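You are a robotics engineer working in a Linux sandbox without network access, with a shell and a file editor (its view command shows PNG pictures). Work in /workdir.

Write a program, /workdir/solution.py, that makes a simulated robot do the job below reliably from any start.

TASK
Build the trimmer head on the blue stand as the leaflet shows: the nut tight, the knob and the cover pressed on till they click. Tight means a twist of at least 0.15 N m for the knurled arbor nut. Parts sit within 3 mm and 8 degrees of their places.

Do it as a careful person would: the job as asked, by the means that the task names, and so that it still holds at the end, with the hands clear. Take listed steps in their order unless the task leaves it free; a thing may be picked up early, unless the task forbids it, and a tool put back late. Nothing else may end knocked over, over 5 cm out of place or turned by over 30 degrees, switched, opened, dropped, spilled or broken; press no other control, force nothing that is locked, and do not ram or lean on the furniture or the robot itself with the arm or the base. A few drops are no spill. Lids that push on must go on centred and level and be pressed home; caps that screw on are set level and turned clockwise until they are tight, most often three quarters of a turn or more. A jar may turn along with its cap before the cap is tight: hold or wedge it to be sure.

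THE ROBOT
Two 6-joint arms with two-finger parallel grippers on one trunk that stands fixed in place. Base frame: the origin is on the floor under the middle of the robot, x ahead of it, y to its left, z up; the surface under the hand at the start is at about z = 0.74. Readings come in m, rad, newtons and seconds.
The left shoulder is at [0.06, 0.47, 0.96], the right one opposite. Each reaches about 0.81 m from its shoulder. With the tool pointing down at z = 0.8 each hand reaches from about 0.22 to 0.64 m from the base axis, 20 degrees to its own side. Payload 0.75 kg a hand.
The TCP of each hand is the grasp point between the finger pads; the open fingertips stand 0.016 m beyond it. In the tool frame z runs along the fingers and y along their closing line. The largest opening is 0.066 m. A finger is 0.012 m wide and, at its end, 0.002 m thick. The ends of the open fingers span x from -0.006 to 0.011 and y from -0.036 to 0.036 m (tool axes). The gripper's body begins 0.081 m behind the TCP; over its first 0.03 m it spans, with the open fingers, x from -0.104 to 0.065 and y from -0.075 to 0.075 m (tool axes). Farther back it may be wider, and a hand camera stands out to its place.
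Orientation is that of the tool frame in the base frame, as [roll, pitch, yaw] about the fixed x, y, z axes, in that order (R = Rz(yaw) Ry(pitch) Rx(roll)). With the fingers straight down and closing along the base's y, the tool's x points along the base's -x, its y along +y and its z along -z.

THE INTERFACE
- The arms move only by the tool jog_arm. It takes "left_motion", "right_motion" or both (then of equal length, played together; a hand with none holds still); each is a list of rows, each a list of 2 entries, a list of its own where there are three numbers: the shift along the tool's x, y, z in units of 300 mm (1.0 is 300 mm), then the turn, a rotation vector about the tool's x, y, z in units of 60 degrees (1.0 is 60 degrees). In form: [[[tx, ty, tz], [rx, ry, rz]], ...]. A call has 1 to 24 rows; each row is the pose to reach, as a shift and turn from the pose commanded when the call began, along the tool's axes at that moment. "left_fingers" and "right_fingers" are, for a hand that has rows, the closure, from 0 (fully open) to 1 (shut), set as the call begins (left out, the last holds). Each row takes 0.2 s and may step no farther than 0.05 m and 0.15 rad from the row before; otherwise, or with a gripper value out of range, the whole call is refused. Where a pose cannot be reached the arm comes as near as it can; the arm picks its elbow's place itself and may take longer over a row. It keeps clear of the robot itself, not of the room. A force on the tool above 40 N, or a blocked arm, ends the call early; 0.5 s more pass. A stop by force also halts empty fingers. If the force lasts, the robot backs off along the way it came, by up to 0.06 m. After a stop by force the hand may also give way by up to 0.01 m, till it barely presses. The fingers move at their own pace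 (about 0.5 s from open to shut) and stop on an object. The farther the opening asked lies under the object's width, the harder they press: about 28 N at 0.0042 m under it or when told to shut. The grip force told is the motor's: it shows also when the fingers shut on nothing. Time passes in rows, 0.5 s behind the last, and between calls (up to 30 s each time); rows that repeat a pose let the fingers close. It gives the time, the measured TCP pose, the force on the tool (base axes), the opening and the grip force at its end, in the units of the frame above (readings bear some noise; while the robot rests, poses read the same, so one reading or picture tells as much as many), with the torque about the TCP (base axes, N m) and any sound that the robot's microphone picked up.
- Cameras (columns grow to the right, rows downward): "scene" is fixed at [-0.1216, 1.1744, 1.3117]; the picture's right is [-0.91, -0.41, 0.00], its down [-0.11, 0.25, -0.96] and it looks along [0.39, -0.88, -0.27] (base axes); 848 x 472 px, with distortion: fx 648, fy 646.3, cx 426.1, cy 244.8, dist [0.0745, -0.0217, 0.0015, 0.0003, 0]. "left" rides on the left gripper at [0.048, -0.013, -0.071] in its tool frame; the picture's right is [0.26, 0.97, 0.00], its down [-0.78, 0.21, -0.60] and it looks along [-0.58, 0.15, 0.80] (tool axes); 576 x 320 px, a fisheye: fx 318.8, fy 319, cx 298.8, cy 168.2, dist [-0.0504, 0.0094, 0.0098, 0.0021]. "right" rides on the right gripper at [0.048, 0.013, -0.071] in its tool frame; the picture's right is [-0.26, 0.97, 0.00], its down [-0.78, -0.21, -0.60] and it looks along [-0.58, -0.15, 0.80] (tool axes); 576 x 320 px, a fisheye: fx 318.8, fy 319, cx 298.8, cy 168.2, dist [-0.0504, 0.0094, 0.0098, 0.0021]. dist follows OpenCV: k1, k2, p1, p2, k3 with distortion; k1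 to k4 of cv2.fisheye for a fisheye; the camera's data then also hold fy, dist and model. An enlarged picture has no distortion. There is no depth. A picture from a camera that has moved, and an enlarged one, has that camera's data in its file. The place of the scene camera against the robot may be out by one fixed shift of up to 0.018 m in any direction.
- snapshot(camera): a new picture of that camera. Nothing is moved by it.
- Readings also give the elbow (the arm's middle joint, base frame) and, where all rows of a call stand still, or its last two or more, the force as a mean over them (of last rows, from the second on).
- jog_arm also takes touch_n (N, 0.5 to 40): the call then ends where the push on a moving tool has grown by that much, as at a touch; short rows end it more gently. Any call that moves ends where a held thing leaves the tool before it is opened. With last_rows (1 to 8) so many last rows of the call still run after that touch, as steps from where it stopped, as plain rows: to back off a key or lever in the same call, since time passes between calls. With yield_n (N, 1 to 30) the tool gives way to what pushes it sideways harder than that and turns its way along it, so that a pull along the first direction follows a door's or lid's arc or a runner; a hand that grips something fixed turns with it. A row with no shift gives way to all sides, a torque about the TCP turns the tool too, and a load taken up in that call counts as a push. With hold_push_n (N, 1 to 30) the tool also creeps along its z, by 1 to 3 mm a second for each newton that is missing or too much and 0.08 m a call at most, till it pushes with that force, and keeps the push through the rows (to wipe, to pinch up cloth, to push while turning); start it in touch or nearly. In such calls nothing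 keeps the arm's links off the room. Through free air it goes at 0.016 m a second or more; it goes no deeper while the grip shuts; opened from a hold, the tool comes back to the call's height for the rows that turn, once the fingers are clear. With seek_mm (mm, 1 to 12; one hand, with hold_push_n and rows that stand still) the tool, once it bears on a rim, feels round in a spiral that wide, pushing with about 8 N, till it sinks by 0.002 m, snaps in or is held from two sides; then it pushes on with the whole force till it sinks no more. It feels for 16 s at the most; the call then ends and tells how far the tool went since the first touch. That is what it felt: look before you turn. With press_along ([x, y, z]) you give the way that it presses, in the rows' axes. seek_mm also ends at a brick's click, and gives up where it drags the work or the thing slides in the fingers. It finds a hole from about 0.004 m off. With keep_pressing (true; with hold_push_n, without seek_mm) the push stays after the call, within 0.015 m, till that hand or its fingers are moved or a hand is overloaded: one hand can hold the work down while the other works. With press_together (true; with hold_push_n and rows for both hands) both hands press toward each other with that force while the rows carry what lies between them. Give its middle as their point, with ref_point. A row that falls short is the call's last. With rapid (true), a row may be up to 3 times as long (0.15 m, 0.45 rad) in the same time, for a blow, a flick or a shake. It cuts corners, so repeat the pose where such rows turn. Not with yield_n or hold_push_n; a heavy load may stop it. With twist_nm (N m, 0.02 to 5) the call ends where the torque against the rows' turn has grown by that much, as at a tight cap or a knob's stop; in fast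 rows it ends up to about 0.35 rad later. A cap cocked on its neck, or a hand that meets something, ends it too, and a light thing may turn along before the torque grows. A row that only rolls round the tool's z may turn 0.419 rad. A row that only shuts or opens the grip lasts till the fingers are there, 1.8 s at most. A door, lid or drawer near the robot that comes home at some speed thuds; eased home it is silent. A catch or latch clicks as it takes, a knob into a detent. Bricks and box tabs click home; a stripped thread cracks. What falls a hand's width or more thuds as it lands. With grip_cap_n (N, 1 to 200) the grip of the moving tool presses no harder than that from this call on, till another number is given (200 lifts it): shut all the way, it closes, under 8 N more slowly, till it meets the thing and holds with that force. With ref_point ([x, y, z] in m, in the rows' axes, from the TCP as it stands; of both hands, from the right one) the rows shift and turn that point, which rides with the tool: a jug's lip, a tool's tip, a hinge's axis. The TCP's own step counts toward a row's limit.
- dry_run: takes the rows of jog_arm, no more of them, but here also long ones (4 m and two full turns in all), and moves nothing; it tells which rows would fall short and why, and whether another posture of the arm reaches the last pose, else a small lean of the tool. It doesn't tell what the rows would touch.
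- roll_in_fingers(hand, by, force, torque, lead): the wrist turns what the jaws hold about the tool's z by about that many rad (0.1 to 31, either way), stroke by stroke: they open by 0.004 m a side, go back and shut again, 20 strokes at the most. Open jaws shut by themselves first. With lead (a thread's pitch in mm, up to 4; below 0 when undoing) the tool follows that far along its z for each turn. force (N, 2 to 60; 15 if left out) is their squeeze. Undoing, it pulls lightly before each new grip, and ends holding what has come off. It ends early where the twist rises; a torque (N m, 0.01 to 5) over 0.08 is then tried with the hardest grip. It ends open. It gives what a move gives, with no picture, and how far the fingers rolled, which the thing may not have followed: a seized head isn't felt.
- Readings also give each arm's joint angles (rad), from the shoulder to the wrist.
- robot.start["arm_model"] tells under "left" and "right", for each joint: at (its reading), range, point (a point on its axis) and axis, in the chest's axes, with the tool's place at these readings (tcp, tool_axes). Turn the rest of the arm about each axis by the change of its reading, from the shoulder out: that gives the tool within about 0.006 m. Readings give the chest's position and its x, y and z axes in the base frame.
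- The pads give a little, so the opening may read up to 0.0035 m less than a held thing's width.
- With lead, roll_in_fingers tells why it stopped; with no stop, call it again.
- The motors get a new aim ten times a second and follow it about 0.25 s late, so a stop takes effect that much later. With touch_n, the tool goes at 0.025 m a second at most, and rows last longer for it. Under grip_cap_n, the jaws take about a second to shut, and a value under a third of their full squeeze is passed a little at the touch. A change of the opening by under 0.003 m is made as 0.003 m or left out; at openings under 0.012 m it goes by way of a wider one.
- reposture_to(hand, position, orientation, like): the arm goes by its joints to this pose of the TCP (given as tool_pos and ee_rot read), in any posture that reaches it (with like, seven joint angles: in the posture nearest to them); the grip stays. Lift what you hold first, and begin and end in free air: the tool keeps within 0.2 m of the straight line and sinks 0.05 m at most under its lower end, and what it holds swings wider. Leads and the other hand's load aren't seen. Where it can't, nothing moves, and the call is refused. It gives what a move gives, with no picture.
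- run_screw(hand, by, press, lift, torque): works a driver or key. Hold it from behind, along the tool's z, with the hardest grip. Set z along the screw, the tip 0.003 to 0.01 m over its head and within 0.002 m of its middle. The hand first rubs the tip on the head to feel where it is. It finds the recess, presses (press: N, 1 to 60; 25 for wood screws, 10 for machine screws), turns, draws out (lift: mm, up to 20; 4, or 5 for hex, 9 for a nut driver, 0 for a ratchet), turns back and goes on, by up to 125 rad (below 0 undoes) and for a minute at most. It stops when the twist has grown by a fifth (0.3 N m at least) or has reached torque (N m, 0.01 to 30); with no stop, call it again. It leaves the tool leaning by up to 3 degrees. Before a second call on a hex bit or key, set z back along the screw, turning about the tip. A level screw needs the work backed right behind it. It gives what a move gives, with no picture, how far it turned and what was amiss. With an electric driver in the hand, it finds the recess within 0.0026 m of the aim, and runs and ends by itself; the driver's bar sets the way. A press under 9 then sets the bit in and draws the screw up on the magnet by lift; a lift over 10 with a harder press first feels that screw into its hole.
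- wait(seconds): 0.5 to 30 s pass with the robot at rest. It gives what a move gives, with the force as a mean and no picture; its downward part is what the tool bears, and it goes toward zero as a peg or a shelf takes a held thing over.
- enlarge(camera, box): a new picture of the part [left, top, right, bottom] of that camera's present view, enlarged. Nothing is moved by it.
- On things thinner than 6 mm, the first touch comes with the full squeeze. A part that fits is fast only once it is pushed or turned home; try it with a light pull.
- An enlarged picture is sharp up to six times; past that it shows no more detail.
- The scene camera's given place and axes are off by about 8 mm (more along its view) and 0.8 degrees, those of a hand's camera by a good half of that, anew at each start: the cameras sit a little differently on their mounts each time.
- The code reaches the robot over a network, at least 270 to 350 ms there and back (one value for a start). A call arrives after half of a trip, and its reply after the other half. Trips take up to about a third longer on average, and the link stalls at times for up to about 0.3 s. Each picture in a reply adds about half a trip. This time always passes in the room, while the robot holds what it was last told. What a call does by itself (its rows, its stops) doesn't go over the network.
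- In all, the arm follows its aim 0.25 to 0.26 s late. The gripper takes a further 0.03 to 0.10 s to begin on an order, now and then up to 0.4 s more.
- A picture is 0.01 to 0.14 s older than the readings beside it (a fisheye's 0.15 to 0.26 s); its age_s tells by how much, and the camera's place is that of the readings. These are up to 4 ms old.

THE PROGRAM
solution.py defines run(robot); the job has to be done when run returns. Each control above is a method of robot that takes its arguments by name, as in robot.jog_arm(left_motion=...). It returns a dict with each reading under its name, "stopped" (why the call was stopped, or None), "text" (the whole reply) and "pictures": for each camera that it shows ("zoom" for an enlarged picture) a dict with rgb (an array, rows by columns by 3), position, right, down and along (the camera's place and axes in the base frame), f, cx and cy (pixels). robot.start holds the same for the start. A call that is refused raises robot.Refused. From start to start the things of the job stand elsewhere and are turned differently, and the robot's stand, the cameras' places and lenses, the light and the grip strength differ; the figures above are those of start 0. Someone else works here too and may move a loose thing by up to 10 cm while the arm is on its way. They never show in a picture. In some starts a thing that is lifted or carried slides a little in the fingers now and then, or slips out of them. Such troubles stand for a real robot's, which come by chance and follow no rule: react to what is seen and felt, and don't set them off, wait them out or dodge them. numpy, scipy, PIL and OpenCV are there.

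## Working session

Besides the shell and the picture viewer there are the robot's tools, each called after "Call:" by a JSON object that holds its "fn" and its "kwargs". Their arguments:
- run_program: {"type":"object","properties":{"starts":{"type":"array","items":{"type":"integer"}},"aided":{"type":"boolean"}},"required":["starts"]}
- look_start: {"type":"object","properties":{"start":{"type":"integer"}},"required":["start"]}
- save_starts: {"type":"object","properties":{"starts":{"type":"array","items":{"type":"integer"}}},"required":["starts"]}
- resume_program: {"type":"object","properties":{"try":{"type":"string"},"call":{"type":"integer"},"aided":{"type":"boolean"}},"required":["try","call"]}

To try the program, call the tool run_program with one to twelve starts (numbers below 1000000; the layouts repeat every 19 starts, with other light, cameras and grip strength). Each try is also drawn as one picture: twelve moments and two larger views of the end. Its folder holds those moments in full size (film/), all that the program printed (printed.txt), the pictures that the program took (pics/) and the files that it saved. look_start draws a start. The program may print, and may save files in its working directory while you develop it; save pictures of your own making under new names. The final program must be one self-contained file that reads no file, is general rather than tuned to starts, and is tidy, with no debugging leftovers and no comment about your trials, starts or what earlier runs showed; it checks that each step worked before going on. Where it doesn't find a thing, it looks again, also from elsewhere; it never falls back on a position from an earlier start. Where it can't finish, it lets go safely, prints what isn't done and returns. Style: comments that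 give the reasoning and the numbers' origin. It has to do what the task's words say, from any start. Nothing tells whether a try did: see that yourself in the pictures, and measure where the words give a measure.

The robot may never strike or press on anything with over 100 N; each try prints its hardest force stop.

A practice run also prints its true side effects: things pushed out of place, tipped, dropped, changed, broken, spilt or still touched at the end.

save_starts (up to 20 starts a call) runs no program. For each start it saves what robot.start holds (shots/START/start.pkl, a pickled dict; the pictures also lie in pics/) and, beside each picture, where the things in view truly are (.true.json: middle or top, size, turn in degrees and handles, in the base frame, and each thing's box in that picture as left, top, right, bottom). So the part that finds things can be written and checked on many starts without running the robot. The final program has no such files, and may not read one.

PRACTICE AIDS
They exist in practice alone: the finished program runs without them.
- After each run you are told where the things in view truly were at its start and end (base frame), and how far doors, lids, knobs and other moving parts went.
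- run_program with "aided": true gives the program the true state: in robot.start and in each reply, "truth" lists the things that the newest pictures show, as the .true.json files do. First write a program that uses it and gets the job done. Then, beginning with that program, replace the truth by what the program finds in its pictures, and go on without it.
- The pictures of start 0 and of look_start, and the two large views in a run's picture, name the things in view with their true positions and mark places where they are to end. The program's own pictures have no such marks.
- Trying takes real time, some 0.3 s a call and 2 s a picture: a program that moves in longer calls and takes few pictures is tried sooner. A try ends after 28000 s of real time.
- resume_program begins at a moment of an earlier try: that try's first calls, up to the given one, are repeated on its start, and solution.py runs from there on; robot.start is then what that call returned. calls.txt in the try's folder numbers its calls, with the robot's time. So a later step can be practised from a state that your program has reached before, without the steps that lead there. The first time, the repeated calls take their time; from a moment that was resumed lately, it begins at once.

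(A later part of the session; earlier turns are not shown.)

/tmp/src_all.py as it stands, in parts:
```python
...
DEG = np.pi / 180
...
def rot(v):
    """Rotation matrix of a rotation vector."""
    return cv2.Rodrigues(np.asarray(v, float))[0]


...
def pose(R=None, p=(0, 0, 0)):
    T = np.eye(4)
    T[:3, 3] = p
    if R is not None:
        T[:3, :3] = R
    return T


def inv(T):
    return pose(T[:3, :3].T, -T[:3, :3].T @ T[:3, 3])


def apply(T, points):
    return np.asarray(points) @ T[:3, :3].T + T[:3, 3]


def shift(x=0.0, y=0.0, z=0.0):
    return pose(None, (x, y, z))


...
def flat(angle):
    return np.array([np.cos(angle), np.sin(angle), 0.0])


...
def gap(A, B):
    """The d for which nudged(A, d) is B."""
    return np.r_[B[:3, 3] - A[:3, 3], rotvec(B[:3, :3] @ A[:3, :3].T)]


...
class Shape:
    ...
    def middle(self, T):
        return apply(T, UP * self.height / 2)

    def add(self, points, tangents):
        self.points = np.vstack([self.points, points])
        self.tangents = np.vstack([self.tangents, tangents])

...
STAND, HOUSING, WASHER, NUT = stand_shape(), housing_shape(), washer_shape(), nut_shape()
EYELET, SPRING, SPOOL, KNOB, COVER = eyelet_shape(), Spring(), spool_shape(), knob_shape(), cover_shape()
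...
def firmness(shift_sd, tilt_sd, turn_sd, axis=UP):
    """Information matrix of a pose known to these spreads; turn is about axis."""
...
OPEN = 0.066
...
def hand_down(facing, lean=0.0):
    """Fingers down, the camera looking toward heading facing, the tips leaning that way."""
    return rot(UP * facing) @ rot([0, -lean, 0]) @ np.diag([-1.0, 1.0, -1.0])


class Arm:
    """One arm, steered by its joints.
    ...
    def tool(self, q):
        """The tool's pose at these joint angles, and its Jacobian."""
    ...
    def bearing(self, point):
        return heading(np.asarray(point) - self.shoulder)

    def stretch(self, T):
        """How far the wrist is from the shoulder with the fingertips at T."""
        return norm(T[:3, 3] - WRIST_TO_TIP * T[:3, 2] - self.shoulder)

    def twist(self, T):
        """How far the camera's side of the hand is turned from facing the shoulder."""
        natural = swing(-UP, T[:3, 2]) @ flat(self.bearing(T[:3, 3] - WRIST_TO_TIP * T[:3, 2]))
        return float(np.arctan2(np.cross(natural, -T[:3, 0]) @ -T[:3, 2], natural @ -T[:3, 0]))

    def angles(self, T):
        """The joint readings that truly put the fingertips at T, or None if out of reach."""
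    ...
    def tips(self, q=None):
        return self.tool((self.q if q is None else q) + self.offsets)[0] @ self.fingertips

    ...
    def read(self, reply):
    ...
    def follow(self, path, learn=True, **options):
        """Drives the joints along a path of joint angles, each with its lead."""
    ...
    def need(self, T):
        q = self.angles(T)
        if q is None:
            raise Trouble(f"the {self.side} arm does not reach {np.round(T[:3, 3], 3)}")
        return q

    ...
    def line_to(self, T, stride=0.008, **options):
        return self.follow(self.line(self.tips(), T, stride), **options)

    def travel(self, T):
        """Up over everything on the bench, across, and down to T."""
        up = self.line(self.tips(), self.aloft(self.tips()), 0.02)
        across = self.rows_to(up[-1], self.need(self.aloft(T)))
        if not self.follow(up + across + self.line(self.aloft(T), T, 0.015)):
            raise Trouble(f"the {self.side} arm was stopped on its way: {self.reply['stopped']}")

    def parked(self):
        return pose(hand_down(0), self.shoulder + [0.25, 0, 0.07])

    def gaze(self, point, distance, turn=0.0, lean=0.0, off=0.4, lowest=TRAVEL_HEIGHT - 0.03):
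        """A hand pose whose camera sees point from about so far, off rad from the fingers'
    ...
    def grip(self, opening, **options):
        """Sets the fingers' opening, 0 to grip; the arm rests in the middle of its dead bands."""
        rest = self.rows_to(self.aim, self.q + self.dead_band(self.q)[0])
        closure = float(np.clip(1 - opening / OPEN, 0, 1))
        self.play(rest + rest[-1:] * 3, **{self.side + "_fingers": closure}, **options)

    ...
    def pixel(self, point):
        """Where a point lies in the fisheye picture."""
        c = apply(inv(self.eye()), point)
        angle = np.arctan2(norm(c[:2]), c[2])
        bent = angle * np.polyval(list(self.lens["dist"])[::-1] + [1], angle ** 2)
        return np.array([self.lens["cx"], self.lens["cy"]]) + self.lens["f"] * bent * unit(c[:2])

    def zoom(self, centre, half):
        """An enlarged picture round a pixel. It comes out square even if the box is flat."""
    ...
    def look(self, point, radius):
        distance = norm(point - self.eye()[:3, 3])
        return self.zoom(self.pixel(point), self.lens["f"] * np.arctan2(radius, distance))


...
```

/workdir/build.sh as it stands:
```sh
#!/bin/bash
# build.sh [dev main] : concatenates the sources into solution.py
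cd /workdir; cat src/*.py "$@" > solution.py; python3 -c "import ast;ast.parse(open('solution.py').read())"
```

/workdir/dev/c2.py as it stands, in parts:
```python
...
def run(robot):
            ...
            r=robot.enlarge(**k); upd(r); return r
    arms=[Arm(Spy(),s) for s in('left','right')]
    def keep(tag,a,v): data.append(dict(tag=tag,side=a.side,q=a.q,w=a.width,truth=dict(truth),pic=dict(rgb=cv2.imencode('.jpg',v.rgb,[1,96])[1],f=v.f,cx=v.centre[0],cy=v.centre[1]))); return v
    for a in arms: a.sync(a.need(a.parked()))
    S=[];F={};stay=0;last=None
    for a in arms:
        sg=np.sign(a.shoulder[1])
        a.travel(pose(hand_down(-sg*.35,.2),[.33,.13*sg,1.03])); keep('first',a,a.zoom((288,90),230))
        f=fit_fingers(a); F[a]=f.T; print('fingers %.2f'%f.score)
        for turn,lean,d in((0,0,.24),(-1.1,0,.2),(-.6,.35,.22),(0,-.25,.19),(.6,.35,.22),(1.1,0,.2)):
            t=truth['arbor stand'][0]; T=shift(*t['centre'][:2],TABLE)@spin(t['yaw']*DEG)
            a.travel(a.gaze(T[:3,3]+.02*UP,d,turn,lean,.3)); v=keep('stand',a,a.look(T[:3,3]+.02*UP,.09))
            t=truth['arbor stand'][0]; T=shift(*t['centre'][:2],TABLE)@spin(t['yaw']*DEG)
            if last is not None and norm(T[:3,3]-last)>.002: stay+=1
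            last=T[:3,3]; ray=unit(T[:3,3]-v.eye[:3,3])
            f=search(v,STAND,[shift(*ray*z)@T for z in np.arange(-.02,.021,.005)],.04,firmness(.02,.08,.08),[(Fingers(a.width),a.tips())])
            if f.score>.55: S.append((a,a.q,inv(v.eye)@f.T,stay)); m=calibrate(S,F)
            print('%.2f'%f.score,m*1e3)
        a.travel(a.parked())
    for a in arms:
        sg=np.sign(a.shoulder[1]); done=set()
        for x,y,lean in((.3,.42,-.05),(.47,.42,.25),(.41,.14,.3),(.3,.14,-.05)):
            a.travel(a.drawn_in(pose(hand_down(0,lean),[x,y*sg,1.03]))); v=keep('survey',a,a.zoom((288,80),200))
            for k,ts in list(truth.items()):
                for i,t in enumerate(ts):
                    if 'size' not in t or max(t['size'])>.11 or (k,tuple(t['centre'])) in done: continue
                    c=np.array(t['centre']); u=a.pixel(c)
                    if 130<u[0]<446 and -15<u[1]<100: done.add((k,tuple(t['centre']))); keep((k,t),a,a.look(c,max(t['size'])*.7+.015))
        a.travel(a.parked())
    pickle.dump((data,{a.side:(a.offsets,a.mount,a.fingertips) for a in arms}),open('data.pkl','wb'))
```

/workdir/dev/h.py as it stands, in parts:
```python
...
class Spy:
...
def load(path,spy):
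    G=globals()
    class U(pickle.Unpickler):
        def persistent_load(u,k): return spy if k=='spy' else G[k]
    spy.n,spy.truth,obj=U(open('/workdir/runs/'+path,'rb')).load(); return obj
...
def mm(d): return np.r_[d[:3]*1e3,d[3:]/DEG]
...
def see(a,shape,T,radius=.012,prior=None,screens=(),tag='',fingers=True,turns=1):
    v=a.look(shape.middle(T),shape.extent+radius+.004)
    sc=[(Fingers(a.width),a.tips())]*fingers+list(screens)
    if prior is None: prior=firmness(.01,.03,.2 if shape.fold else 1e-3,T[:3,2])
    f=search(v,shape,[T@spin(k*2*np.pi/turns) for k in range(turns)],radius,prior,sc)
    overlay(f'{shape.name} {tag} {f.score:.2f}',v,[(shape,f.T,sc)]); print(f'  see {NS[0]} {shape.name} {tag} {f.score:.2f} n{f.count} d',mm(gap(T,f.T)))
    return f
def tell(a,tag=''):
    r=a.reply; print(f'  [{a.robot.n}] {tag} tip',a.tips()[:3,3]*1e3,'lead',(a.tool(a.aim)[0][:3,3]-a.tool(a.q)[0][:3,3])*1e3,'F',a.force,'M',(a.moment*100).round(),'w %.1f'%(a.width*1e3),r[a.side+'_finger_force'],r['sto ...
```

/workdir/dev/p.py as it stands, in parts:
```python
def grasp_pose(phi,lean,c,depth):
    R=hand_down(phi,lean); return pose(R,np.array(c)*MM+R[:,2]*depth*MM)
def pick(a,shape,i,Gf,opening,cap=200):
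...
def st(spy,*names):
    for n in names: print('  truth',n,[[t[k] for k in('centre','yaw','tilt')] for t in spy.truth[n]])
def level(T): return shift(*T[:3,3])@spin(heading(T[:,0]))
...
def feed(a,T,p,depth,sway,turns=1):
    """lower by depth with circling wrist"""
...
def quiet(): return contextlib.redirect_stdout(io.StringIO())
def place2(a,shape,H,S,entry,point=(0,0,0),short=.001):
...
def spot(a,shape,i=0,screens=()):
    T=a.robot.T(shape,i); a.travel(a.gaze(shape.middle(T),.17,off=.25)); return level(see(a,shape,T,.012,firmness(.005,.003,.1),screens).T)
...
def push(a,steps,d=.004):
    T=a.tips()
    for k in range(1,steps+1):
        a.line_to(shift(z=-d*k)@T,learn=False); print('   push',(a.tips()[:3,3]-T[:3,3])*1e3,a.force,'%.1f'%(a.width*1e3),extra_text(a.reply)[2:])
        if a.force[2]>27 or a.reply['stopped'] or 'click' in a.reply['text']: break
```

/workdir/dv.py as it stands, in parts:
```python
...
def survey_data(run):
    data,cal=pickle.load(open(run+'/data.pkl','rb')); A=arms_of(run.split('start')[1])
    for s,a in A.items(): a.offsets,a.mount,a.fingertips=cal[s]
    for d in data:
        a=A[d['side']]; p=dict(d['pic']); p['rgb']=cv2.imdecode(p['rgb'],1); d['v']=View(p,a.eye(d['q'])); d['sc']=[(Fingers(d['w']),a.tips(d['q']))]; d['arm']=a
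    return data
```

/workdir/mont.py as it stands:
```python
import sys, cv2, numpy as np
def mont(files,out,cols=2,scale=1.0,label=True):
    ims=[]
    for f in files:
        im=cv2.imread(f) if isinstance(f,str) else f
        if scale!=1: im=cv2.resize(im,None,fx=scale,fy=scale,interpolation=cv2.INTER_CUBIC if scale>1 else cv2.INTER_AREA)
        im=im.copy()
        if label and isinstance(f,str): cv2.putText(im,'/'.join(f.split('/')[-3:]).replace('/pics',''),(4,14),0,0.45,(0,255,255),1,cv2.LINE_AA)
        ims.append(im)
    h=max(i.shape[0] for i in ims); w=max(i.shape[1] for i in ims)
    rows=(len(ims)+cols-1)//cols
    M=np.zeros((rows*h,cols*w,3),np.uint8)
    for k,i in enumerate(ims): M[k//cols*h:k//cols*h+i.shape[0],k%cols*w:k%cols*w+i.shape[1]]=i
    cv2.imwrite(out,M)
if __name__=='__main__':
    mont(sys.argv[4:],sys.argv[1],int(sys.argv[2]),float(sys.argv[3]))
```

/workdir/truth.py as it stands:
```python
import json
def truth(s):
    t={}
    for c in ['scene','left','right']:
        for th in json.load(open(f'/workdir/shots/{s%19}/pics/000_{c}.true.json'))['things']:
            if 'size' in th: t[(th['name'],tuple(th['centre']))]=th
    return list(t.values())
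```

View /workdir/v/a.png

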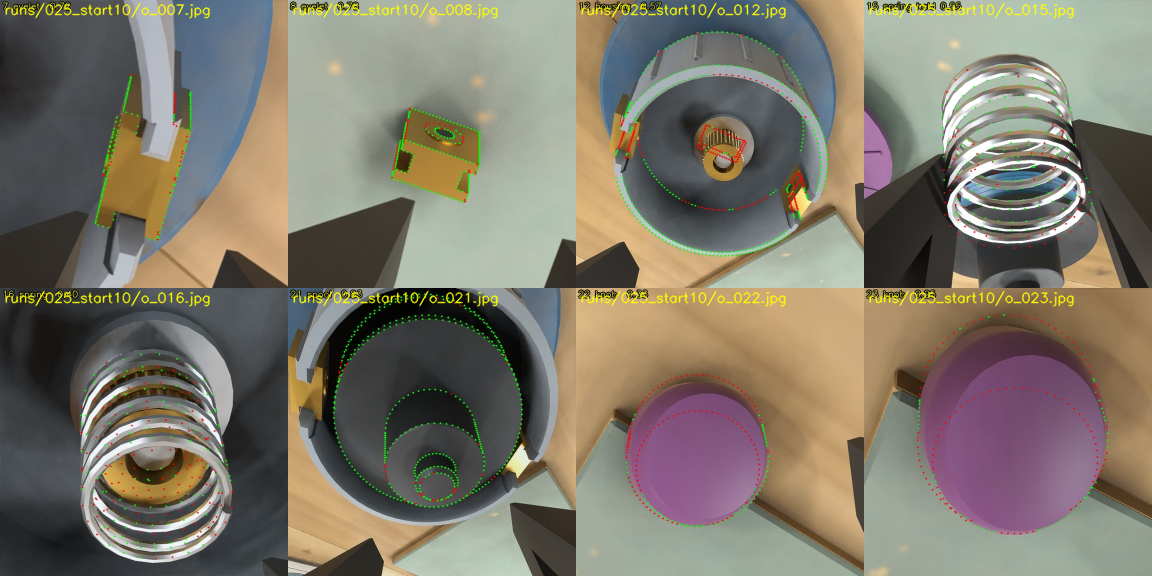

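```bash
cd /workdir
cat > dev/m2.py <<'EOF'

def any_grasp(a,c,depth,lean):
    def f(T):
        c_=[grasp_pose(k*np.pi/12,lean,(0,0,c),depth) for k in range(24)]
        return min([G for G in c_ if a.angles(T@G) is not None and a.angles(T@G)[4]>.3 and a.stretch(T@G)<.55],key=lambda G:abs(a.twist(T@G)))
    return f
def run(robot):
    spy=Spy(robot); arms,T,H,B=load('022_start10/ck_n.pkl',spy); t0=time.time()
    a=arms[0]; q=a.q; a.read(spy.wait(seconds=.5)); a.grip(.028)
    a.travel(a.parked()); a=arms[1]
    T0=spy.T
    def T1(shape,i=0):
        T=T0(shape,i)
        if shape is KNOB: T=shift(*spy.truth['knob'][0]['centre'])@pose(rot(flat(-97*DEG)*spy.truth['knob'][0]['tilt']*DEG))@shift(z=-.011)
        return T
    spy.T=T1
    with quiet():
        Ho=spot(a,HOUSING)
        H=pick(a,SPRING,0,any_grasp(a,19,5,.4),.042); SPRING.fold=0
        T=place2(a,SPRING,H,Ho@shift(z=.008),.026,short=.004); a.grip(.034)
        H=pick(a,SPOOL,0,any_grasp(a,33,5,.4),.054)
        T=place2(a,SPOOL,H,Ho@shift(z=.012),.03,short=.002); a.grip(.046); a.line_to(shift(z=.045)@a.tips()); Sp=see(a,SPOOL,T@H,.012).T
    st(spy,'spool','spring','housing')
    H=pick(a,KNOB,0,any_grasp(a,11,4,.4),.056)
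    T=place2(a,KNOB,H,level(Sp)@shift(z=.0415),.0085); push(a,9,.004); a.grip(.048); a.line_to(shift(z=.045)@a.tips()); see(a,KNOB,T@H,.012,firmness(.01,.2,1e-3)); st(spy,'knob','spool')
    a.grip(0); K=spy.truth['knob'][0]; a.line_to(pose(a.tips()[:3,:3],apply(Sp,[0,0,.07]))); push(a,12); a.line_to(shift(z=.045)@a.tips()); a.grip(.066); see(a,KNOB,T@H,.012,firmness(.01,.2,1e-3)); st(spy,'knob','spool')
    H=pick(a,COVER,0,any_grasp(a,18,4,.4),.066)
    T=place2(a,COVER,H,Ho@shift(z=.0336),.034); push(a,10,.004); a.grip(.062); a.line_to(shift(z=.045)@a.tips()); see(a,COVER,T@H,.012,firmness(.01,.2,1e-3)); st(spy,'cover','knob','spool','housing')
    a.travel(a.parked())
EOF
./build.sh dev/h.py dev/p.py dev/m2.py
```

```text
(no output)
```

Call:
{"fn": "resume_program", "kwargs": {"try": "022_start10", "call": 110, "aided": true}}

```text
start 10: the program ran to its end; ended at 484 s after 132 calls; force stops 0; side effects: none; picture: runs/026_start10/film.png
truly, at the start (base frame, m): arbor stand middle [0.382, 0.063, 0.766], turned 121.0 degrees; head housing middle [0.538, 0.391, 0.769], turned -120.0 degrees; line eyelet middle [0.553, 0.274, 0.759], turned -177.0 degrees; line eyelet middle [0.442, 0.269, 0.759], turned 147.0 degrees; clamp washer middle [0.414, 0.35, 0.758], turned -97.0 degrees; bump spring middle [0.352, -0.171, 0.763], turned 107.0 degrees; wound line spool middle [0.452, -0.118, 0.774], turned -97.0 degrees; knurled arbor nut middle [0.39, 0.239, 0.757], turned -138.0 degrees; bump knob middle [0.303, -0.246, 0.758], turned -172.0 degrees; head cover middle [0.439, -0.229, 0.761], turned -97.0 degrees; housing board middle [0.465, 0.283, 0.748], turned -97.0 degrees; spool board middle [0.41, -0.174, 0.744], turned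 -97.0 degrees
truly, at the end (base frame, m): arbor stand middle [0.382, 0.063, 0.766], turned 121.0 degrees; head housing middle [0.382, 0.064, 0.791], turned 121.0 degrees; line eyelet middle [0.553, 0.274, 0.759], turned -177.0 degrees; line eyelet middle [0.442, 0.269, 0.759], turned 147.0 degrees; clamp washer middle [0.382, 0.063, 0.776], turned -129.0 degrees; wound line spool middle [0.383, 0.064, 0.807], turned -78.0 degrees; knurled arbor nut middle [0.382, 0.063, 0.795], turned -166.0 degrees; bump knob middle [0.383, 0.064, 0.835], turned -164.0 degrees; head cover middle [0.382, 0.064, 0.817], turned -76.0 degrees; housing board middle [0.465, 0.283, 0.748], turned -97.0 degrees; spool board middle [0.41, -0.174, 0.744], turned -97.0 degrees; green work t-shirt middle [0.659, -0.488, 0.8], its own corners (two of the hem, then the upper outer ends) [[0.703, -0.409, 0.747], [0.681, -0.447, 0.746], [0.624, -0.409, 0.763], [0.641, -0.405, 0.746]], the middle of its top edge [0.649, -0.506, 0.841], 10% lying open
: snap']
   push [ 3.8  5.5 -1.4] [-4.9 -8.4 18.3] 38.6 []
   push [ 4.   6.1 -1.6] [ -5.5 -10.1  20.5] 38.6 []
   push [ 5.5  8.9 -2.9] [ -7.6 -12.3  21.5] 38.6 []
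  see 12 knob  0.83 n153 d [ 1.8  2.3  0.8 -0.1  0.1 -0. ]
  truth knob [[[0.383, 0.066, 0.835], -161.0, 0]]
  truth spool [[[0.383, 0.066, 0.807], -75.0, 0]]
   push [ 0.1 -0.4 -3.6] [0.9 1.3 2.2] 0.0 []
   push [ 0.5  0.3 -4.3] [-1.8 -4.7  5.8] 0.0 []
   push [ 0.5  0.5 -4.5] [-5.  -4.5  8.2] 0.0 []
   push [ 2.   2.6 -3.4] [-0.4 -0.1 12.7] 0.0 []
   push [ 2.2  2.7 -3.2] [-3.8 -6.9 14.4] 0.0 []
   push [ 3.6  6.2 -2. ] [-2.  -2.3 15.8] 0.0 []
   push [ 4.3  6.7 -1.9] [-1.9 -3.5 18.3] 0.0 []
   push [ 4.8  7.7 -1.8] [-3.  -5.5 22.1] 0.0 []
   push [ 5.5  8.5 -1.6] [-4.1 -7.3 23.2] 0.0 []
   push [ 4.9 10.6 -1.4] [-6.2 -9.4 25.4] 0.0 []
   push [ 6.6 11.8 -1.3] [-4.  -5.4 27.2] 0.0 []
  see 13 knob  0.87 n151 d [-0.3 -1.6  1.3 -0.2  0.1  0. ]
  truth knob [[[0.381, 0.062, 0.835], -160.0, 0]]
  truth spool [[[0.381, 0.062, 0.807], -74.0, 0]]
  see 14 cover  0.90 n455 d [ 5.1 -0.7 -1.6 -0.2  0.4 -0. ]
  see 15 cover  0.89 n398 d [-0.1  0.6 -0.5 -0.1  0.  -0. ]
  grasp miss [-0.9  0.1 -0.4  0.1  0.1  0.1]
  [214] grip tip [ 443.9 -228.6  760.1] lead [6.6 4.7 9.5] F [-2.2 -0.8  2.9] M [23.  6.  8.] w 50.2 33.1  
  [215] up tip [ 444.1 -230.6  807.8] lead [ 8.1  7.  17.3] F [ 1.  -0.4 -4.4] M [ 5. -9.  1.] w 50.2 33.0  
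  see 16 cover held 0.79 n361 d [-0.   0.  -0.2 -0.  -0.1 -0. ]
  cover stretch 0.543 [-0.2  3.9 37.4] | [ 0.6  0.2 32.1] 1.3 | [ 1.7  0.3 25.9] 0.9 | [ 1.5  0.4 19.9] 0.6 | [ 0.9 -0.  13.6] 0.6 | [ 1.5 -0.2  5.3] 1.8 | [0.8 1.  2.2] 3.1 | [-0.3  0.3  2.9] 5.2 | [-0.9  0.1  2.9] 6.9 | [-1.6  0.5  3.2] 5.0 | [-1.4  0.5  3. ] 5.5
   push [ 0.3  0.7 -0.2] [0.5 0.1 8.9] 50.2 []
   push [ 0.4  0.8 -0.1] [-4.5 -7.3 10.3] 50.2 []
   push [ 0.5  1.1 -0.2] [-4.1 -7.5 14. ] 50.2 []
   push [ 0.7  1.7 -0. ] [-6.1 -8.5 16.1] 50.2 []
   push [2.  3.8 0.1] [-11.5 -15.9  16. ] 50.3 []
   push [2.6 4.6 0.2] [-5.9 -9.8 20.2] 50.2 []
   push [3.8 7.2 0.7] [-10.4 -17.8  20.7] 50.2 []
   push [4.2 7.7 0.6] [ -7.3 -11.5  23.9] 50.2 []
   push [4.4 8.2 0.1] [ -9.6 -16.3  25.9] 50.2 ['heard: snap']
   push [5.6 9.8 0.3] [-15.4 -21.6  27.1] 50.2 []
  see 17 cover  0.58 n392 d [-0.3  0.7  1.  -0.2  0.2 -0. ]
  truth cover [[[0.382, 0.064, 0.817], -76.0, 0]]
  truth knob [[[0.383, 0.064, 0.835], -164.0, 0]]
  truth spool [[[0.383, 0.064, 0.807], -78.0, 0]]
  truth housing [[[0.382, 0.064, 0.791], 121.0, 0]]
```

```bash
cd /workdir; head -24 runs/026_start10/printed.txt | cut -c1-400;  python3 mont.py v/a.png 4 0.5 $(ls runs/026_start10/o_0*.jpg | tail -8)
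```

```text
  truth spool [[[0.382, 0.063, 0.807], -74.0, 0]]
  truth spring [[[0.383, 0.063, 0.792], 136.0, 0]]
  truth housing [[[0.382, 0.063, 0.791], 119.0, 0]]
  see 9 knob  0.84 n158 d [ 5.5 -3.1 -0.8  0.4  0.3  0.1]
  see 10 knob  0.84 n154 d [-1.   1.9 -0.5  0.1  0.2  0. ]
  grasp miss [ 0.6 -0.7 -0.4  0.1 -0.1 -0.3]
  [170] grip tip [ 310.8 -246.8  753.4] lead [2.2 2.6 3.1] F [-0.5  0.6  1.5] M [-2. 10. -2.] w 38.6 33.4  
  [171] up tip [ 310.2 -248.2  801.3] lead [5.6 4.7 8.1] F [-1.  -0.3 -4.3] M [ 2. -8. -1.] w 38.6 33.2  
  see 11 knob held 0.83 n140 d [ 0.6  0.6 -0.1  0.4 -0.4  0. ]
  knob stretch 0.546 [2.2 0.1 8. ] | [ 1.5 -0.3  5.1] 2.0 | [2.  0.3 0.8] 3.2
   push [ 0.6  0.7 -0.3] [2.7 3.9 8.7] 38.6 []
   push [ 1.2  1.6 -0.6] [ 0.7  1.  10.2] 38.6 []
   push [ 1.7  2.3 -0.4] [-0.9 -1.2 11.1] 38.6 []
   push [ 2.4  3.4 -0.1] [ 0.2 -1.3 12.1] 38.6 []
   push [ 3.2  4.9 -0.6] [-2.3 -3.  15.2] 38.6 []
   push [ 3.9  6.  -0.8] [-2.5 -4.9 17.3] 38.6 ['heard: snap']
   push [ 3.8  5.5 -1.4] [-4.9 -8.4 18.3] 38.6 []
   push [ 4.   6.1 -1.6] [ -5.5 -10.1  20.5] 38.6 []
   push [ 5.5  8.9 -2.9] [ -7.6 -12.3  21.5] 38.6 []
  see 12 knob  0.83 n153 d [ 1.8  2.3  0.8 -0.1  0.1 -0. ]
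  truth knob [[[0.383, 0.066, 0.835], -161.0, 0]]
  truth spool [[[0.383, 0.066, 0.807], -75.0, 0]]
   push [ 0.1 -0.4 -3.6] [0.9 1.3 2.2] 0.0 []
   push [ 0.5  0.3 -4.3] [-1.8 -4.7  5.8] 0.0 []
```

View /workdir/v/a.png

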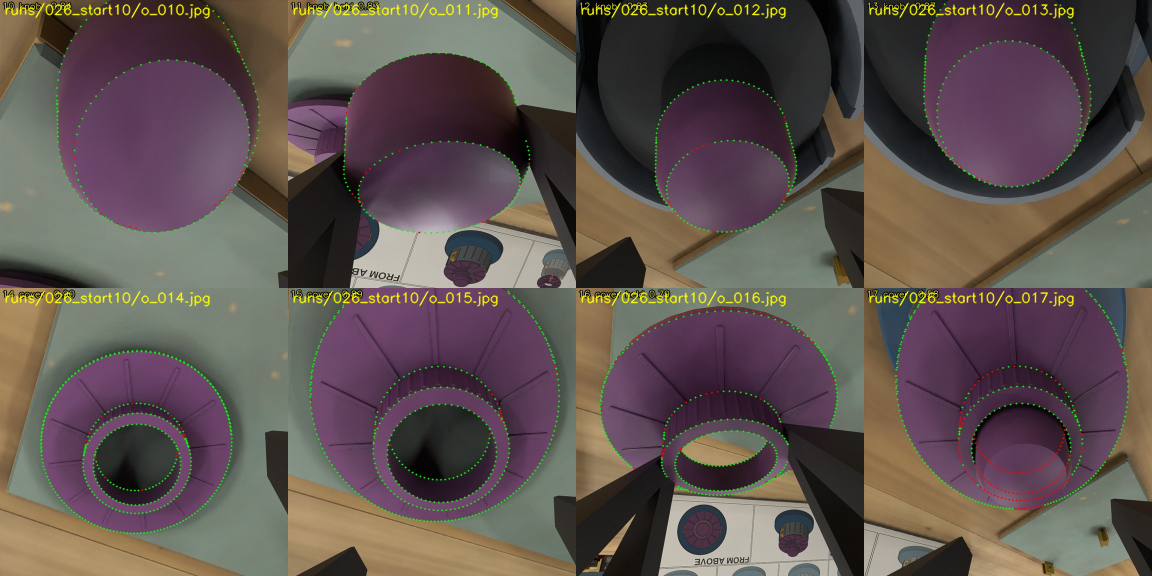

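```bash
cd /workdir
python3 - <<'EOF'
s=open('/workdir/dev/c2.py').read()
s=s.replace("((.3,.42,-.05),(.47,.42,.25),(.41,.14,.3),(.3,.14,-.05))","((.3,.38,-.05),(.5,.32,.05),(.44,.1,.15),(.3,.12,-.05))")
s=s.replace("def run(robot):","def collect(robot):")+"    return arms,truth\n"
open('/workdir/dev/c3.py','w').write(s)
EOF
cat > dev/m3.py <<'EOF'

def run(robot):
    t0=time.time(); arms,truth=collect(robot); print('real',time.time()-t0,time.time()%10000)
    spy=Spy(robot); spy.truth['stand']=truth['arbor stand']; log=[]
    for a in arms: a.robot=spy
    play=Arm.play
    def logged(a,aims,**k):
        r=play(a,aims,**k); log.append((a.side,a.aim.copy(),a.q.copy(),a.force,a.moment,a.tool(a.q)[1],r)); return r
    Arm.play=logged
    a=arms[1]
    for _ in range(3):
        T=spy.T(STAND)
        a.travel(a.gaze(STAND.middle(T),.2)); T=level(see(a,STAND,spy.T(STAND),.02).T)
        G=shift(*T[:3,3])@grasp_pose(a.bearing(T[:3,3]),.4,(0,0,23),3)
        a.travel(shift(z=.05)@G); f=see(a,STAND,T); T=level(f.T)
        if f.score>.5: break
    G=shift(*T[:3,3])@grasp_pose(a.bearing(T[:3,3]),.4,(0,0,23),3)
    a.line_to(G); a.grip(0); tell(a,'grip')
    for k in range(1,7):
        a.follow([a.need(shift(-.02*k)@G)]*3,learn=False); tell(a,'pull %s'%mm(gap(G,a.tips())))
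    a.grip(0); tell(a); a.grip(OPEN); a.line_to(shift(z=.05)@a.tips()); a.look(T[:3,3],.1); T2=level(see(a,STAND,spy.T(STAND)).T); st(spy,'stand')
    G=pose(hand_down(0,.5),T2[:3,3]+[-.07,0,.008]); a.travel(G); tell(a)
    for k in range(1,6):
        a.follow([a.need(shift(.012*k)@G)]*3,learn=False); tell(a,'push %s'%mm(gap(G,a.tips())))
    a.line_to(shift(-.015)@a.tips()); a.travel(a.parked()); a.zoom((288,90),280)
    pickle.dump(log,open('log.pkl','wb')); print('real',time.time()-t0)
EOF
./build.sh dev/h.py dev/p.py dev/c3.py dev/m3.py
```

```text
(no output)
```

Call:
{"fn": "run_program", "kwargs": {"starts": [27,22], "aided": true}}

```text
start 27: the program ran to its end; ended at 176 s after 91 calls; force stops 0; side effects: none; picture: runs/027_start27/film.png
truly, at the start (base frame, m): arbor stand middle [0.49, -0.02, 0.766], turned -101.0 degrees; head housing middle [0.602, 0.26, 0.77], turned -15.0 degrees; line eyelet middle [0.611, 0.136, 0.759], turned 153.0 degrees; line eyelet middle [0.515, 0.075, 0.75], turned 83.0 degrees; clamp washer middle [0.495, 0.269, 0.758], turned -100.0 degrees; bump spring middle [0.395, -0.144, 0.763], turned 19.0 degrees; wound line spool middle [0.52, -0.156, 0.774], turned 157.0 degrees; knurled arbor nut middle [0.504, 0.188, 0.757], turned -124.0 degrees; bump knob middle [0.356, -0.273, 0.758], turned 30.0 degrees; head cover middle [0.479, -0.372, 0.761], turned -35.0 degrees; spool board middle [0.457, -0.253, 0.744], turned -100.0 degrees; housing board middle [0.541, 0.199, 0.748], turned -100.0 degrees
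truly, at the end (base frame, m): arbor stand middle [0.485, -0.016, 0.766], turned -111.0 degrees; head housing middle [0.602, 0.26, 0.77], turned -15.0 degrees; line eyelet middle [0.611, 0.136, 0.759], turned 153.0 degrees; line eyelet middle [0.515, 0.075, 0.75], turned 83.0 degrees; clamp washer middle [0.495, 0.269, 0.758], turned -100.0 degrees; bump spring middle [0.395, -0.144, 0.763], turned 19.0 degrees; wound line spool middle [0.52, -0.156, 0.774], turned 157.0 degrees; knurled arbor nut middle [0.504, 0.188, 0.757], turned -124.0 degrees; bump knob middle [0.356, -0.273, 0.758], turned 30.0 degrees; head cover middle [0.479, -0.372, 0.761], turned -35.0 degrees; spool board middle [0.457, -0.253, 0.744], turned -100.0 degrees
0.2 0.1 0.5 1.2 0.2 0.2 0.2 0.4 0.6]
0.79 [0.2 0.1 0.5 1.2 0.2 0.2 0.4 0.4 0.6 0.3]
0.86 [0.2 0.1 0.5 1.2 0.2 0.2 0.2 0.4 0.7 0.4 0.4]
0.82 [0.2 0.1 0.5 1.2 0.2 0.2 0.2 0.4 0.8 0.3 0.4 0.2]
real 110.09860968589783 4977.6067571640015
  see 1 stand  0.58 n655 d [ 0.5  1.5  4.2 -0.3  0.8 -0.5]
  see 2 stand  0.58 n562 d [ 0.9  1.2 -2.7 -0.1  0.6  0.4]
  [6] grip tip [490.8 -18.6 760.7] lead [ 3.7  6.2 17.6] F [ 0.5 -0.2 -0.2] M [  0. -21.  13.] w 41.0 32.6  
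  [7] pull [-9.1 -9.  -1.7  0.1 -0.3 -1.6] tip [483.1 -25.5 760.4] lead [-8.1 16.8 24.5] F [13.5  9.3 -6.7] M [ -1.  -4. -15.] w 41.0 31.1  
  [8] pull [-21.  -15.2  -2.5  -0.1  -0.4  -2.3] tip [471.1 -31.7 759.6] lead [-16.2  22.8  24.2] F [14.2  5.9 -6.4] M [ -8. -15. -14.] w 40.7 30.5  
  [9] pull [-69.9   0.5  -4.1  -0.5   0.6   0.1] tip [422.2 -16.  757.9] lead [ 4.2  5.6 14.9] F [-1.6 -2.6 -0.7] M [ 2. -3. -3.] w 0.0 23.3 stopped in row 3 (right hand): the held thing left the tool; the commanded pose is now the measured one 
  [10] pull [-81.9  -0.8  -2.8  -0.2   0.2   0.3] tip [410.3 -17.3 759.3] lead [ 3.5  8.4 22.5] F [ 5.2  6.2 -3.8] M [-4.  8.  6.] w 0.0 23.3  
  [11] pull [-101.1    0.    -2.9   -0.2    0.2    0.4] tip [391.1 -16.4 759.2] lead [ 2.4  7.5 21.6] F [ 5.   6.7 -2.8] M [-9.  5.  3.] w 0.0 23.1  
  [12] pull [-120.2   -1.5   -2.5   -0.1    0.3    0.4] tip [371.9 -18.  759.5] lead [ 1.3  9.  20.5] F [ 3.3  4.9 -3.4] M [-2.  3.  4.] w 0.0 23.2  
  [13]  tip [371.9 -17.7 759.6] lead [ 3.6  5.6 13.3] F [ 0.5  0.2 -0.4] M [ 6. -1. -5.] w 0.0 23.4  
  see 3 stand  0.84 n415 d [ 3.   2.3 -1.4 -0.  -0.   3.6]
  truth stand [[[0.465, -0.028, 0.766], -108.0, 0]]
  [19]  tip [398.1 -22.5 747.6] lead [ 1.1  6.5 10.6] F [-1.8 -4.9  2.6] M [-6.  7.  0.] w 65.4 0.1  
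  [20] push [ 9.8  1.1 -1.4  0.1  0.3 -0.1] tip [407.7 -24.6 745.5] lead [ 7.8  1.8 12. ] F [-5.1 -6.   2.6] M [ 4. -4. -4.] w 65.7 0.5  
  [21] push [ 9.7  1.6 -2.4 -0.5  1.1 -0. ] tip [407.7 -24.2 744.4] lead [19.6  0.9 13. ] F [-11.9 -12.3   6.3] M [-15.  -4. -33.] w 66.1 1.3  
  [22] push [13.8  7.5 -5.  -0.8  1.1  0.9] tip [411.8 -18.2 741.8] lead [28.3 -4.4 16.3] F [-18.  -13.7   9.4] M [ -4.  21. -30.] w 66.1 1.3  
  [23] push [19.  13.  -5.1 -0.7  1.2  1.6] tip [417.  -12.8 741.8] lead [ 35.1 -10.   16.5] F [-17.6 -11.3   7.9] M [-11.  12. -31.] w 66.1 1.5  
  [24] push [26.2 17.8 -5.2 -0.5  1.4  2.4] tip [424.2  -7.9 741.7] lead [ 39.8 -14.9  16.9] F [-18.8 -12.    7.8] M [  2.  22. -17.] w 66.1 1.5  
real 157.57691740989685

start 22: the program ran to its end; ended at 170 s after 87 calls; force stops 0; side effects: none; picture: runs/027_start22/film.png
truly, at the start (base frame, m): arbor stand middle [0.478, -0.036, 0.766], turned 93.0 degrees; head housing middle [0.54, 0.22, 0.77], turned 73.0 degrees; line eyelet middle [0.531, 0.118, 0.759], turned 72.0 degrees; line eyelet middle [0.391, 0.119, 0.759], turned -130.0 degrees; clamp washer middle [0.393, 0.262, 0.758], turned -86.0 degrees; bump spring middle [0.397, -0.198, 0.763], turned 42.0 degrees; wound line spool middle [0.566, -0.155, 0.774], turned -78.0 degrees; knurled arbor nut middle [0.443, 0.098, 0.757], turned -72.0 degrees; bump knob middle [0.415, -0.262, 0.76], turned 79.0 degrees; head cover middle [0.537, -0.328, 0.761], turned 121.0 degrees; spool board middle [0.484, -0.254, 0.744], turned -86.0 degrees; housing board middle [0.455, 0.205, 0.748], turned -86.0 degrees
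truly, at the end (base frame, m): arbor stand middle [0.412, -0.037, 0.766], turned 94.0 degrees; head housing middle [0.54, 0.22, 0.77], turned 73.0 degrees; line eyelet middle [0.531, 0.118, 0.759], turned 72.0 degrees; line eyelet middle [0.391, 0.119, 0.759], turned -130.0 degrees; clamp washer middle [0.393, 0.262, 0.758], turned -86.0 degrees; bump spring middle [0.397, -0.198, 0.763], turned 42.0 degrees; wound line spool middle [0.566, -0.155, 0.774], turned -78.0 degrees; knurled arbor nut middle [0.443, 0.098, 0.757], turned -72.0 degrees; bump knob middle [0.415, -0.262, 0.76], turned 79.0 degrees; head cover middle [0.537, -0.328, 0.761], turned 121.0 degrees; spool board middle [0.484, -0.254, 0.744], turned -86.0 degrees; housing board middle [0.455, 0.205, 0.748], turned -86.0 degrees
0.6 0.9 0.3 0.4]
fingers 0.93
0.79 [3.1 0.9 0.6 0.9 0.3 0.4 0. ]
0.81 [3.1 0.9 0.6 0.9 0.3 0.4 0.2 0.2]
0.86 [3.2 0.9 0.6 0.9 0.2 0.4 0.2 0.1 0.1]
0.77 [3.2 0.9 0.6 0.9 0.2 0.4 0.4 0.1 0.2 0.3]
0.83 [3.3 0.9 0.6 0.9 0.2 0.4 0.4 0.2 0.1 0.2 0.1]
0.82 [3.3 0.9 0.6 0.9 0.2 0.4 0.5 0.2 0.2 0.  0.2 0.9]
real 106.68142199516296 4974.1802315711975
  see 1 stand  0.80 n641 d [-6.9  6.2 -0.4  0.1 -0.   0.6]
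  see 2 stand  0.81 n593 d [ 0.   0.9  0.   0.  -0.  -0. ]
  [6] grip tip [472.5 -27.9 759.9] lead [ 6.9  4.2 17.5] F [ 1.1 -0.1 -0.2] M [ 8. 32. 25.] w 41.3 32.5  
  [7] pull [-7.9 -5.4 -0.7  0.4 -0.5 -1.3] tip [464.  -33.4 759.5] lead [-8.4 13.4 22.6] F [12.9  8.7 -6. ] M [  3. -11.   2.] w 40.8 32.1  
  [8] pull [-20.3 -11.9  -1.7   0.3  -0.6  -2.5] tip [451.6 -39.9 758.5] lead [-16.2  19.8  22.5] F [13.1  6.2 -6.7] M [  4.  -9. -15.] w 40.8 32.5  
  [9] pull [-36.  -16.9  -2.9   0.2  -0.4  -2.8] tip [435.9 -44.9 757.3] lead [-20.9  24.8  22.7] F [11.6  3.9 -0.1] M [  2. -22. -11.] w 40.8 31.9  
  [10] pull [-54.1 -19.   -2.8   0.   -0.4  -3.4] tip [417.8 -47.  757.3] lead [-23.   26.8  21.8] F [12.1  1.8  0.7] M [ 10. -14.  -6.] w 40.8 32.1  
  [11] pull [-73.2 -19.8  -2.6   0.   -0.2  -3.5] tip [398.7 -47.8 757.6] lead [-24.3  27.6  20.7] F [ 9.8  0.3 -0.9] M [15.  1.  5.] w 40.8 31.6  
  [12] pull [-93.6 -18.8  -2.5  -0.3  -0.2  -3.6] tip [378.3 -46.8 757.7] lead [-24.3  26.5  19.8] F [ 9.8  1.2 -0.6] M [19.  4. -2.] w 41.0 32.4  
  [13]  tip [376.1 -46.1 757.4] lead [ 7.2  5.6 13.6] F [-1.5 -1.3 -0.5] M [23. 27. 28.] w 40.8 31.5  
  see 3 stand  0.82 n628 d [-6.7  6.5 -1.   0.  -0.   0.6]
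  truth stand [[[0.388, -0.048, 0.766], 93.0, 0]]
  [18]  tip [311.6 -38.8 748.1] lead [0.7 7.8 8.2] F [-0.9 -5.2  1.9] M [-6.  3. -3.] w 65.8 0.1  
  [19] push [ 9.9  1.5 -0.1  0.3  0.3 -0.1] tip [321.1 -40.  747.2] lead [7.6 4.1 8.3] F [-3.  -5.3  1.7] M [ 6.  0. -4.] w 65.8 0.8  
  [20] push [ 9.6  1.5 -3.8 -0.5  0.9  0.3] tip [320.9 -40.  743.5] lead [20.4  3.8 12.7] F [-11.1  -9.6   3.9] M [ -6.   5. -28.] w 66.0 0.9  
  [21] push [14.8  4.2 -5.  -0.6  1.3  0.9] tip [326.1 -37.3 742.3] lead [27.2  1.  14. ] F [-11.6  -9.6   3.1] M [-22.   8. -43.] w 66.0 0.6  
  [22] push [22.6  7.3 -5.3 -0.5  1.5  1.3] tip [333.9 -34.2 742. ] lead [31.6 -2.2 14.5] F [-14.   -9.1   5.4] M [  4.  19. -28.] w 66.0 1.0  
  [23] push [34.4 10.2 -5.1 -0.2  1.2  2. ] tip [345.7 -31.3 742.2] lead [32.1 -5.2 14.5] F [-12.2  -7.4   3.7] M [ -7.  17. -13.] w 66.0 1.1  
real 155.8274383544922
```

```bash
cd /workdir; grep real runs/027*/printed.txt
```

```text
runs/027_start22/printed.txt:real 106.68142199516296 4974.1802315711975
runs/027_start22/printed.txt:real 155.8274383544922
runs/027_start27/printed.txt:real 110.09860968589783 4977.6067571640015
runs/027_start27/printed.txt:real 157.57691740989685
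```

```bash
cd /workdir
cat > t1.py <<'EOF'
from dv import *
for run in '027_start27','027_start22':
    L=[l for l in pickle.load(open(f'runs/{run}/log.pkl','rb')) if l[-1]]
    tau=np.array([-l[5].T@np.r_[l[3],l[4]] for l in L]); lead=np.array([l[1]-l[2] for l in L])
    for j in range(6):
        A=np.c_[tau[:,j],np.ones(len(L))]; c=np.linalg.lstsq(A,lead[:,j],rcond=None)[0]
        print(run,j,'K %.0f mid %.1f sd %.1f'%(1/c[0],c[1]*1e3,(A@c-lead[:,j]).std()*1e3),'tau range',tau[:,j].min().round(1),tau[:,j].max().round(1))
EOF
python3 t1.py
```

```text
027_start27 0 K 67 mid -3.2 sd 6.9 tau range -4.0 3.8
027_start27 1 K 81 mid -24.0 sd 7.9 tau range -1.9 1.7
027_start27 2 K 278 mid -6.2 sd 5.8 tau range -4.6 3.1
027_start27 3 K 94 mid -2.5 sd 5.6 tau range -1.9 0.8
027_start27 4 K 291 mid -4.2 sd 6.0 tau range -3.4 2.5
027_start27 5 K 14 mid 4.5 sd 7.2 tau range -0.2 0.2
027_start22 0 K 65 mid -1.7 sd 7.1 tau range -3.4 4.5
027_start22 1 K -814 mid -22.0 sd 13.0 tau range -1.9 2.2
027_start22 2 K 296 mid -9.0 sd 4.1 tau range -4.4 4.0
027_start22 3 K 58 mid -1.5 sd 5.7 tau range -1.8 0.8
027_start22 4 K 238 mid -2.6 sd 3.1 tau range -1.9 2.3
027_start22 5 K 39 mid -0.6 sd 5.3 tau range -0.3 0.1
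```

```bash
cd /workdir
cat > t1.py <<'EOF'
from dv import *
ims=[]
for run in '027_start27','027_start22':
    D=survey_data('runs/'+run)
    ims+=[d['v'].rgb[::-1,::-1,::-1].copy() for d in D if d['tag'] in('survey','first')]
mont(ims,'v/a.png',5,.5)
EOF
python3 t1.py
```

```text
(no output)
```

View /workdir/v/a.png

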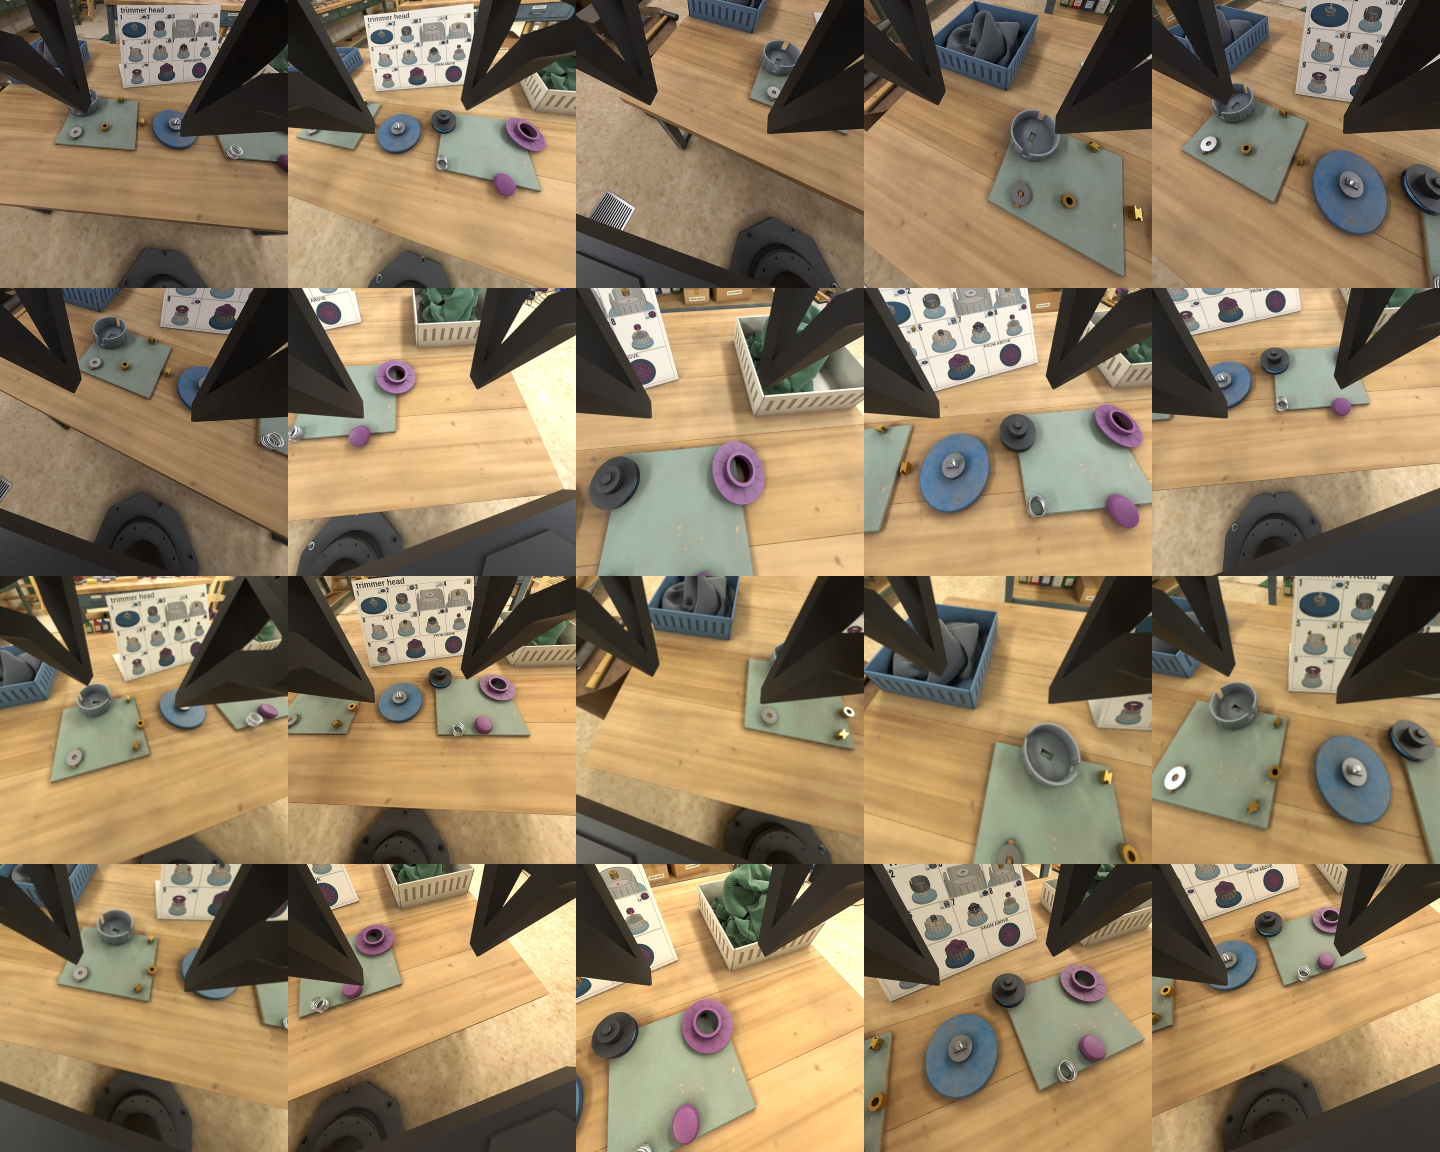

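```bash
cd /workdir
python3 - <<'EOF'
s=open('/workdir/dev/c2.py').read()
s=s.replace("; print('fingers %.2f'%f.score)","").replace("            print('%.2f'%f.score,m*1e3)\n","            if turn==0 and lean==0: keep('survey',a,a.zoom((288,60),200))\n            log.append((a.side,a.q,inv(v.eye)@f.T,stay,f.score))\n").replace("S=[];","S=[];log=[];")
i=s.index("        a.travel(a.parked())\n    for a in arms:")
s=s[:i]+'''        done=set()
        for turn in -.6,.6:
            c=np.array(truth['housing board' if sg>0 else 'spool board'][0]['centre'])
            a.travel(a.gaze(c,.33,turn,0,.15)); v=keep('survey',a,a.zoom((288,30),200))
            for k,ts in list(truth.items()):
                for i,t in enumerate(ts):
                    if 'size' not in t or max(t['size'])>.11 or (k,tuple(t['centre'])) in done: continue
                    c=np.array(t['centre']); u=a.pixel(c)
                    if 90<u[0]<486 and -15<u[1]<110: done.add((k,tuple(t['centre']))); keep((k,t),a,a.look(c,max(t['size'])*.7+.015))
        for k,ts in list(truth.items()):
            for t in ts:
                if t.get('tilt',0)>3 and max(t.get('size',[1]))<.11 and (k.split()[-1] in'housing nut eyelet washer')==(sg>0):
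                    c=np.array(t['centre']); a.travel(a.gaze(c,.2)); keep((k,t),a,a.look(c,max(t['size'])*.7+.015))
        a.travel(a.parked())
    pickle.dump((log,{a.side:F[a] for a in arms}),open('log.pkl','wb'))
    pickle.dump((data,{a.side:(a.offsets,a.mount,a.fingertips) for a in arms}),open('data.pkl','wb'))
'''
open('/workdir/dev/c4.py','w').write(s)
EOF
./build.sh dev/c4.py
```

```text
(no output)
```

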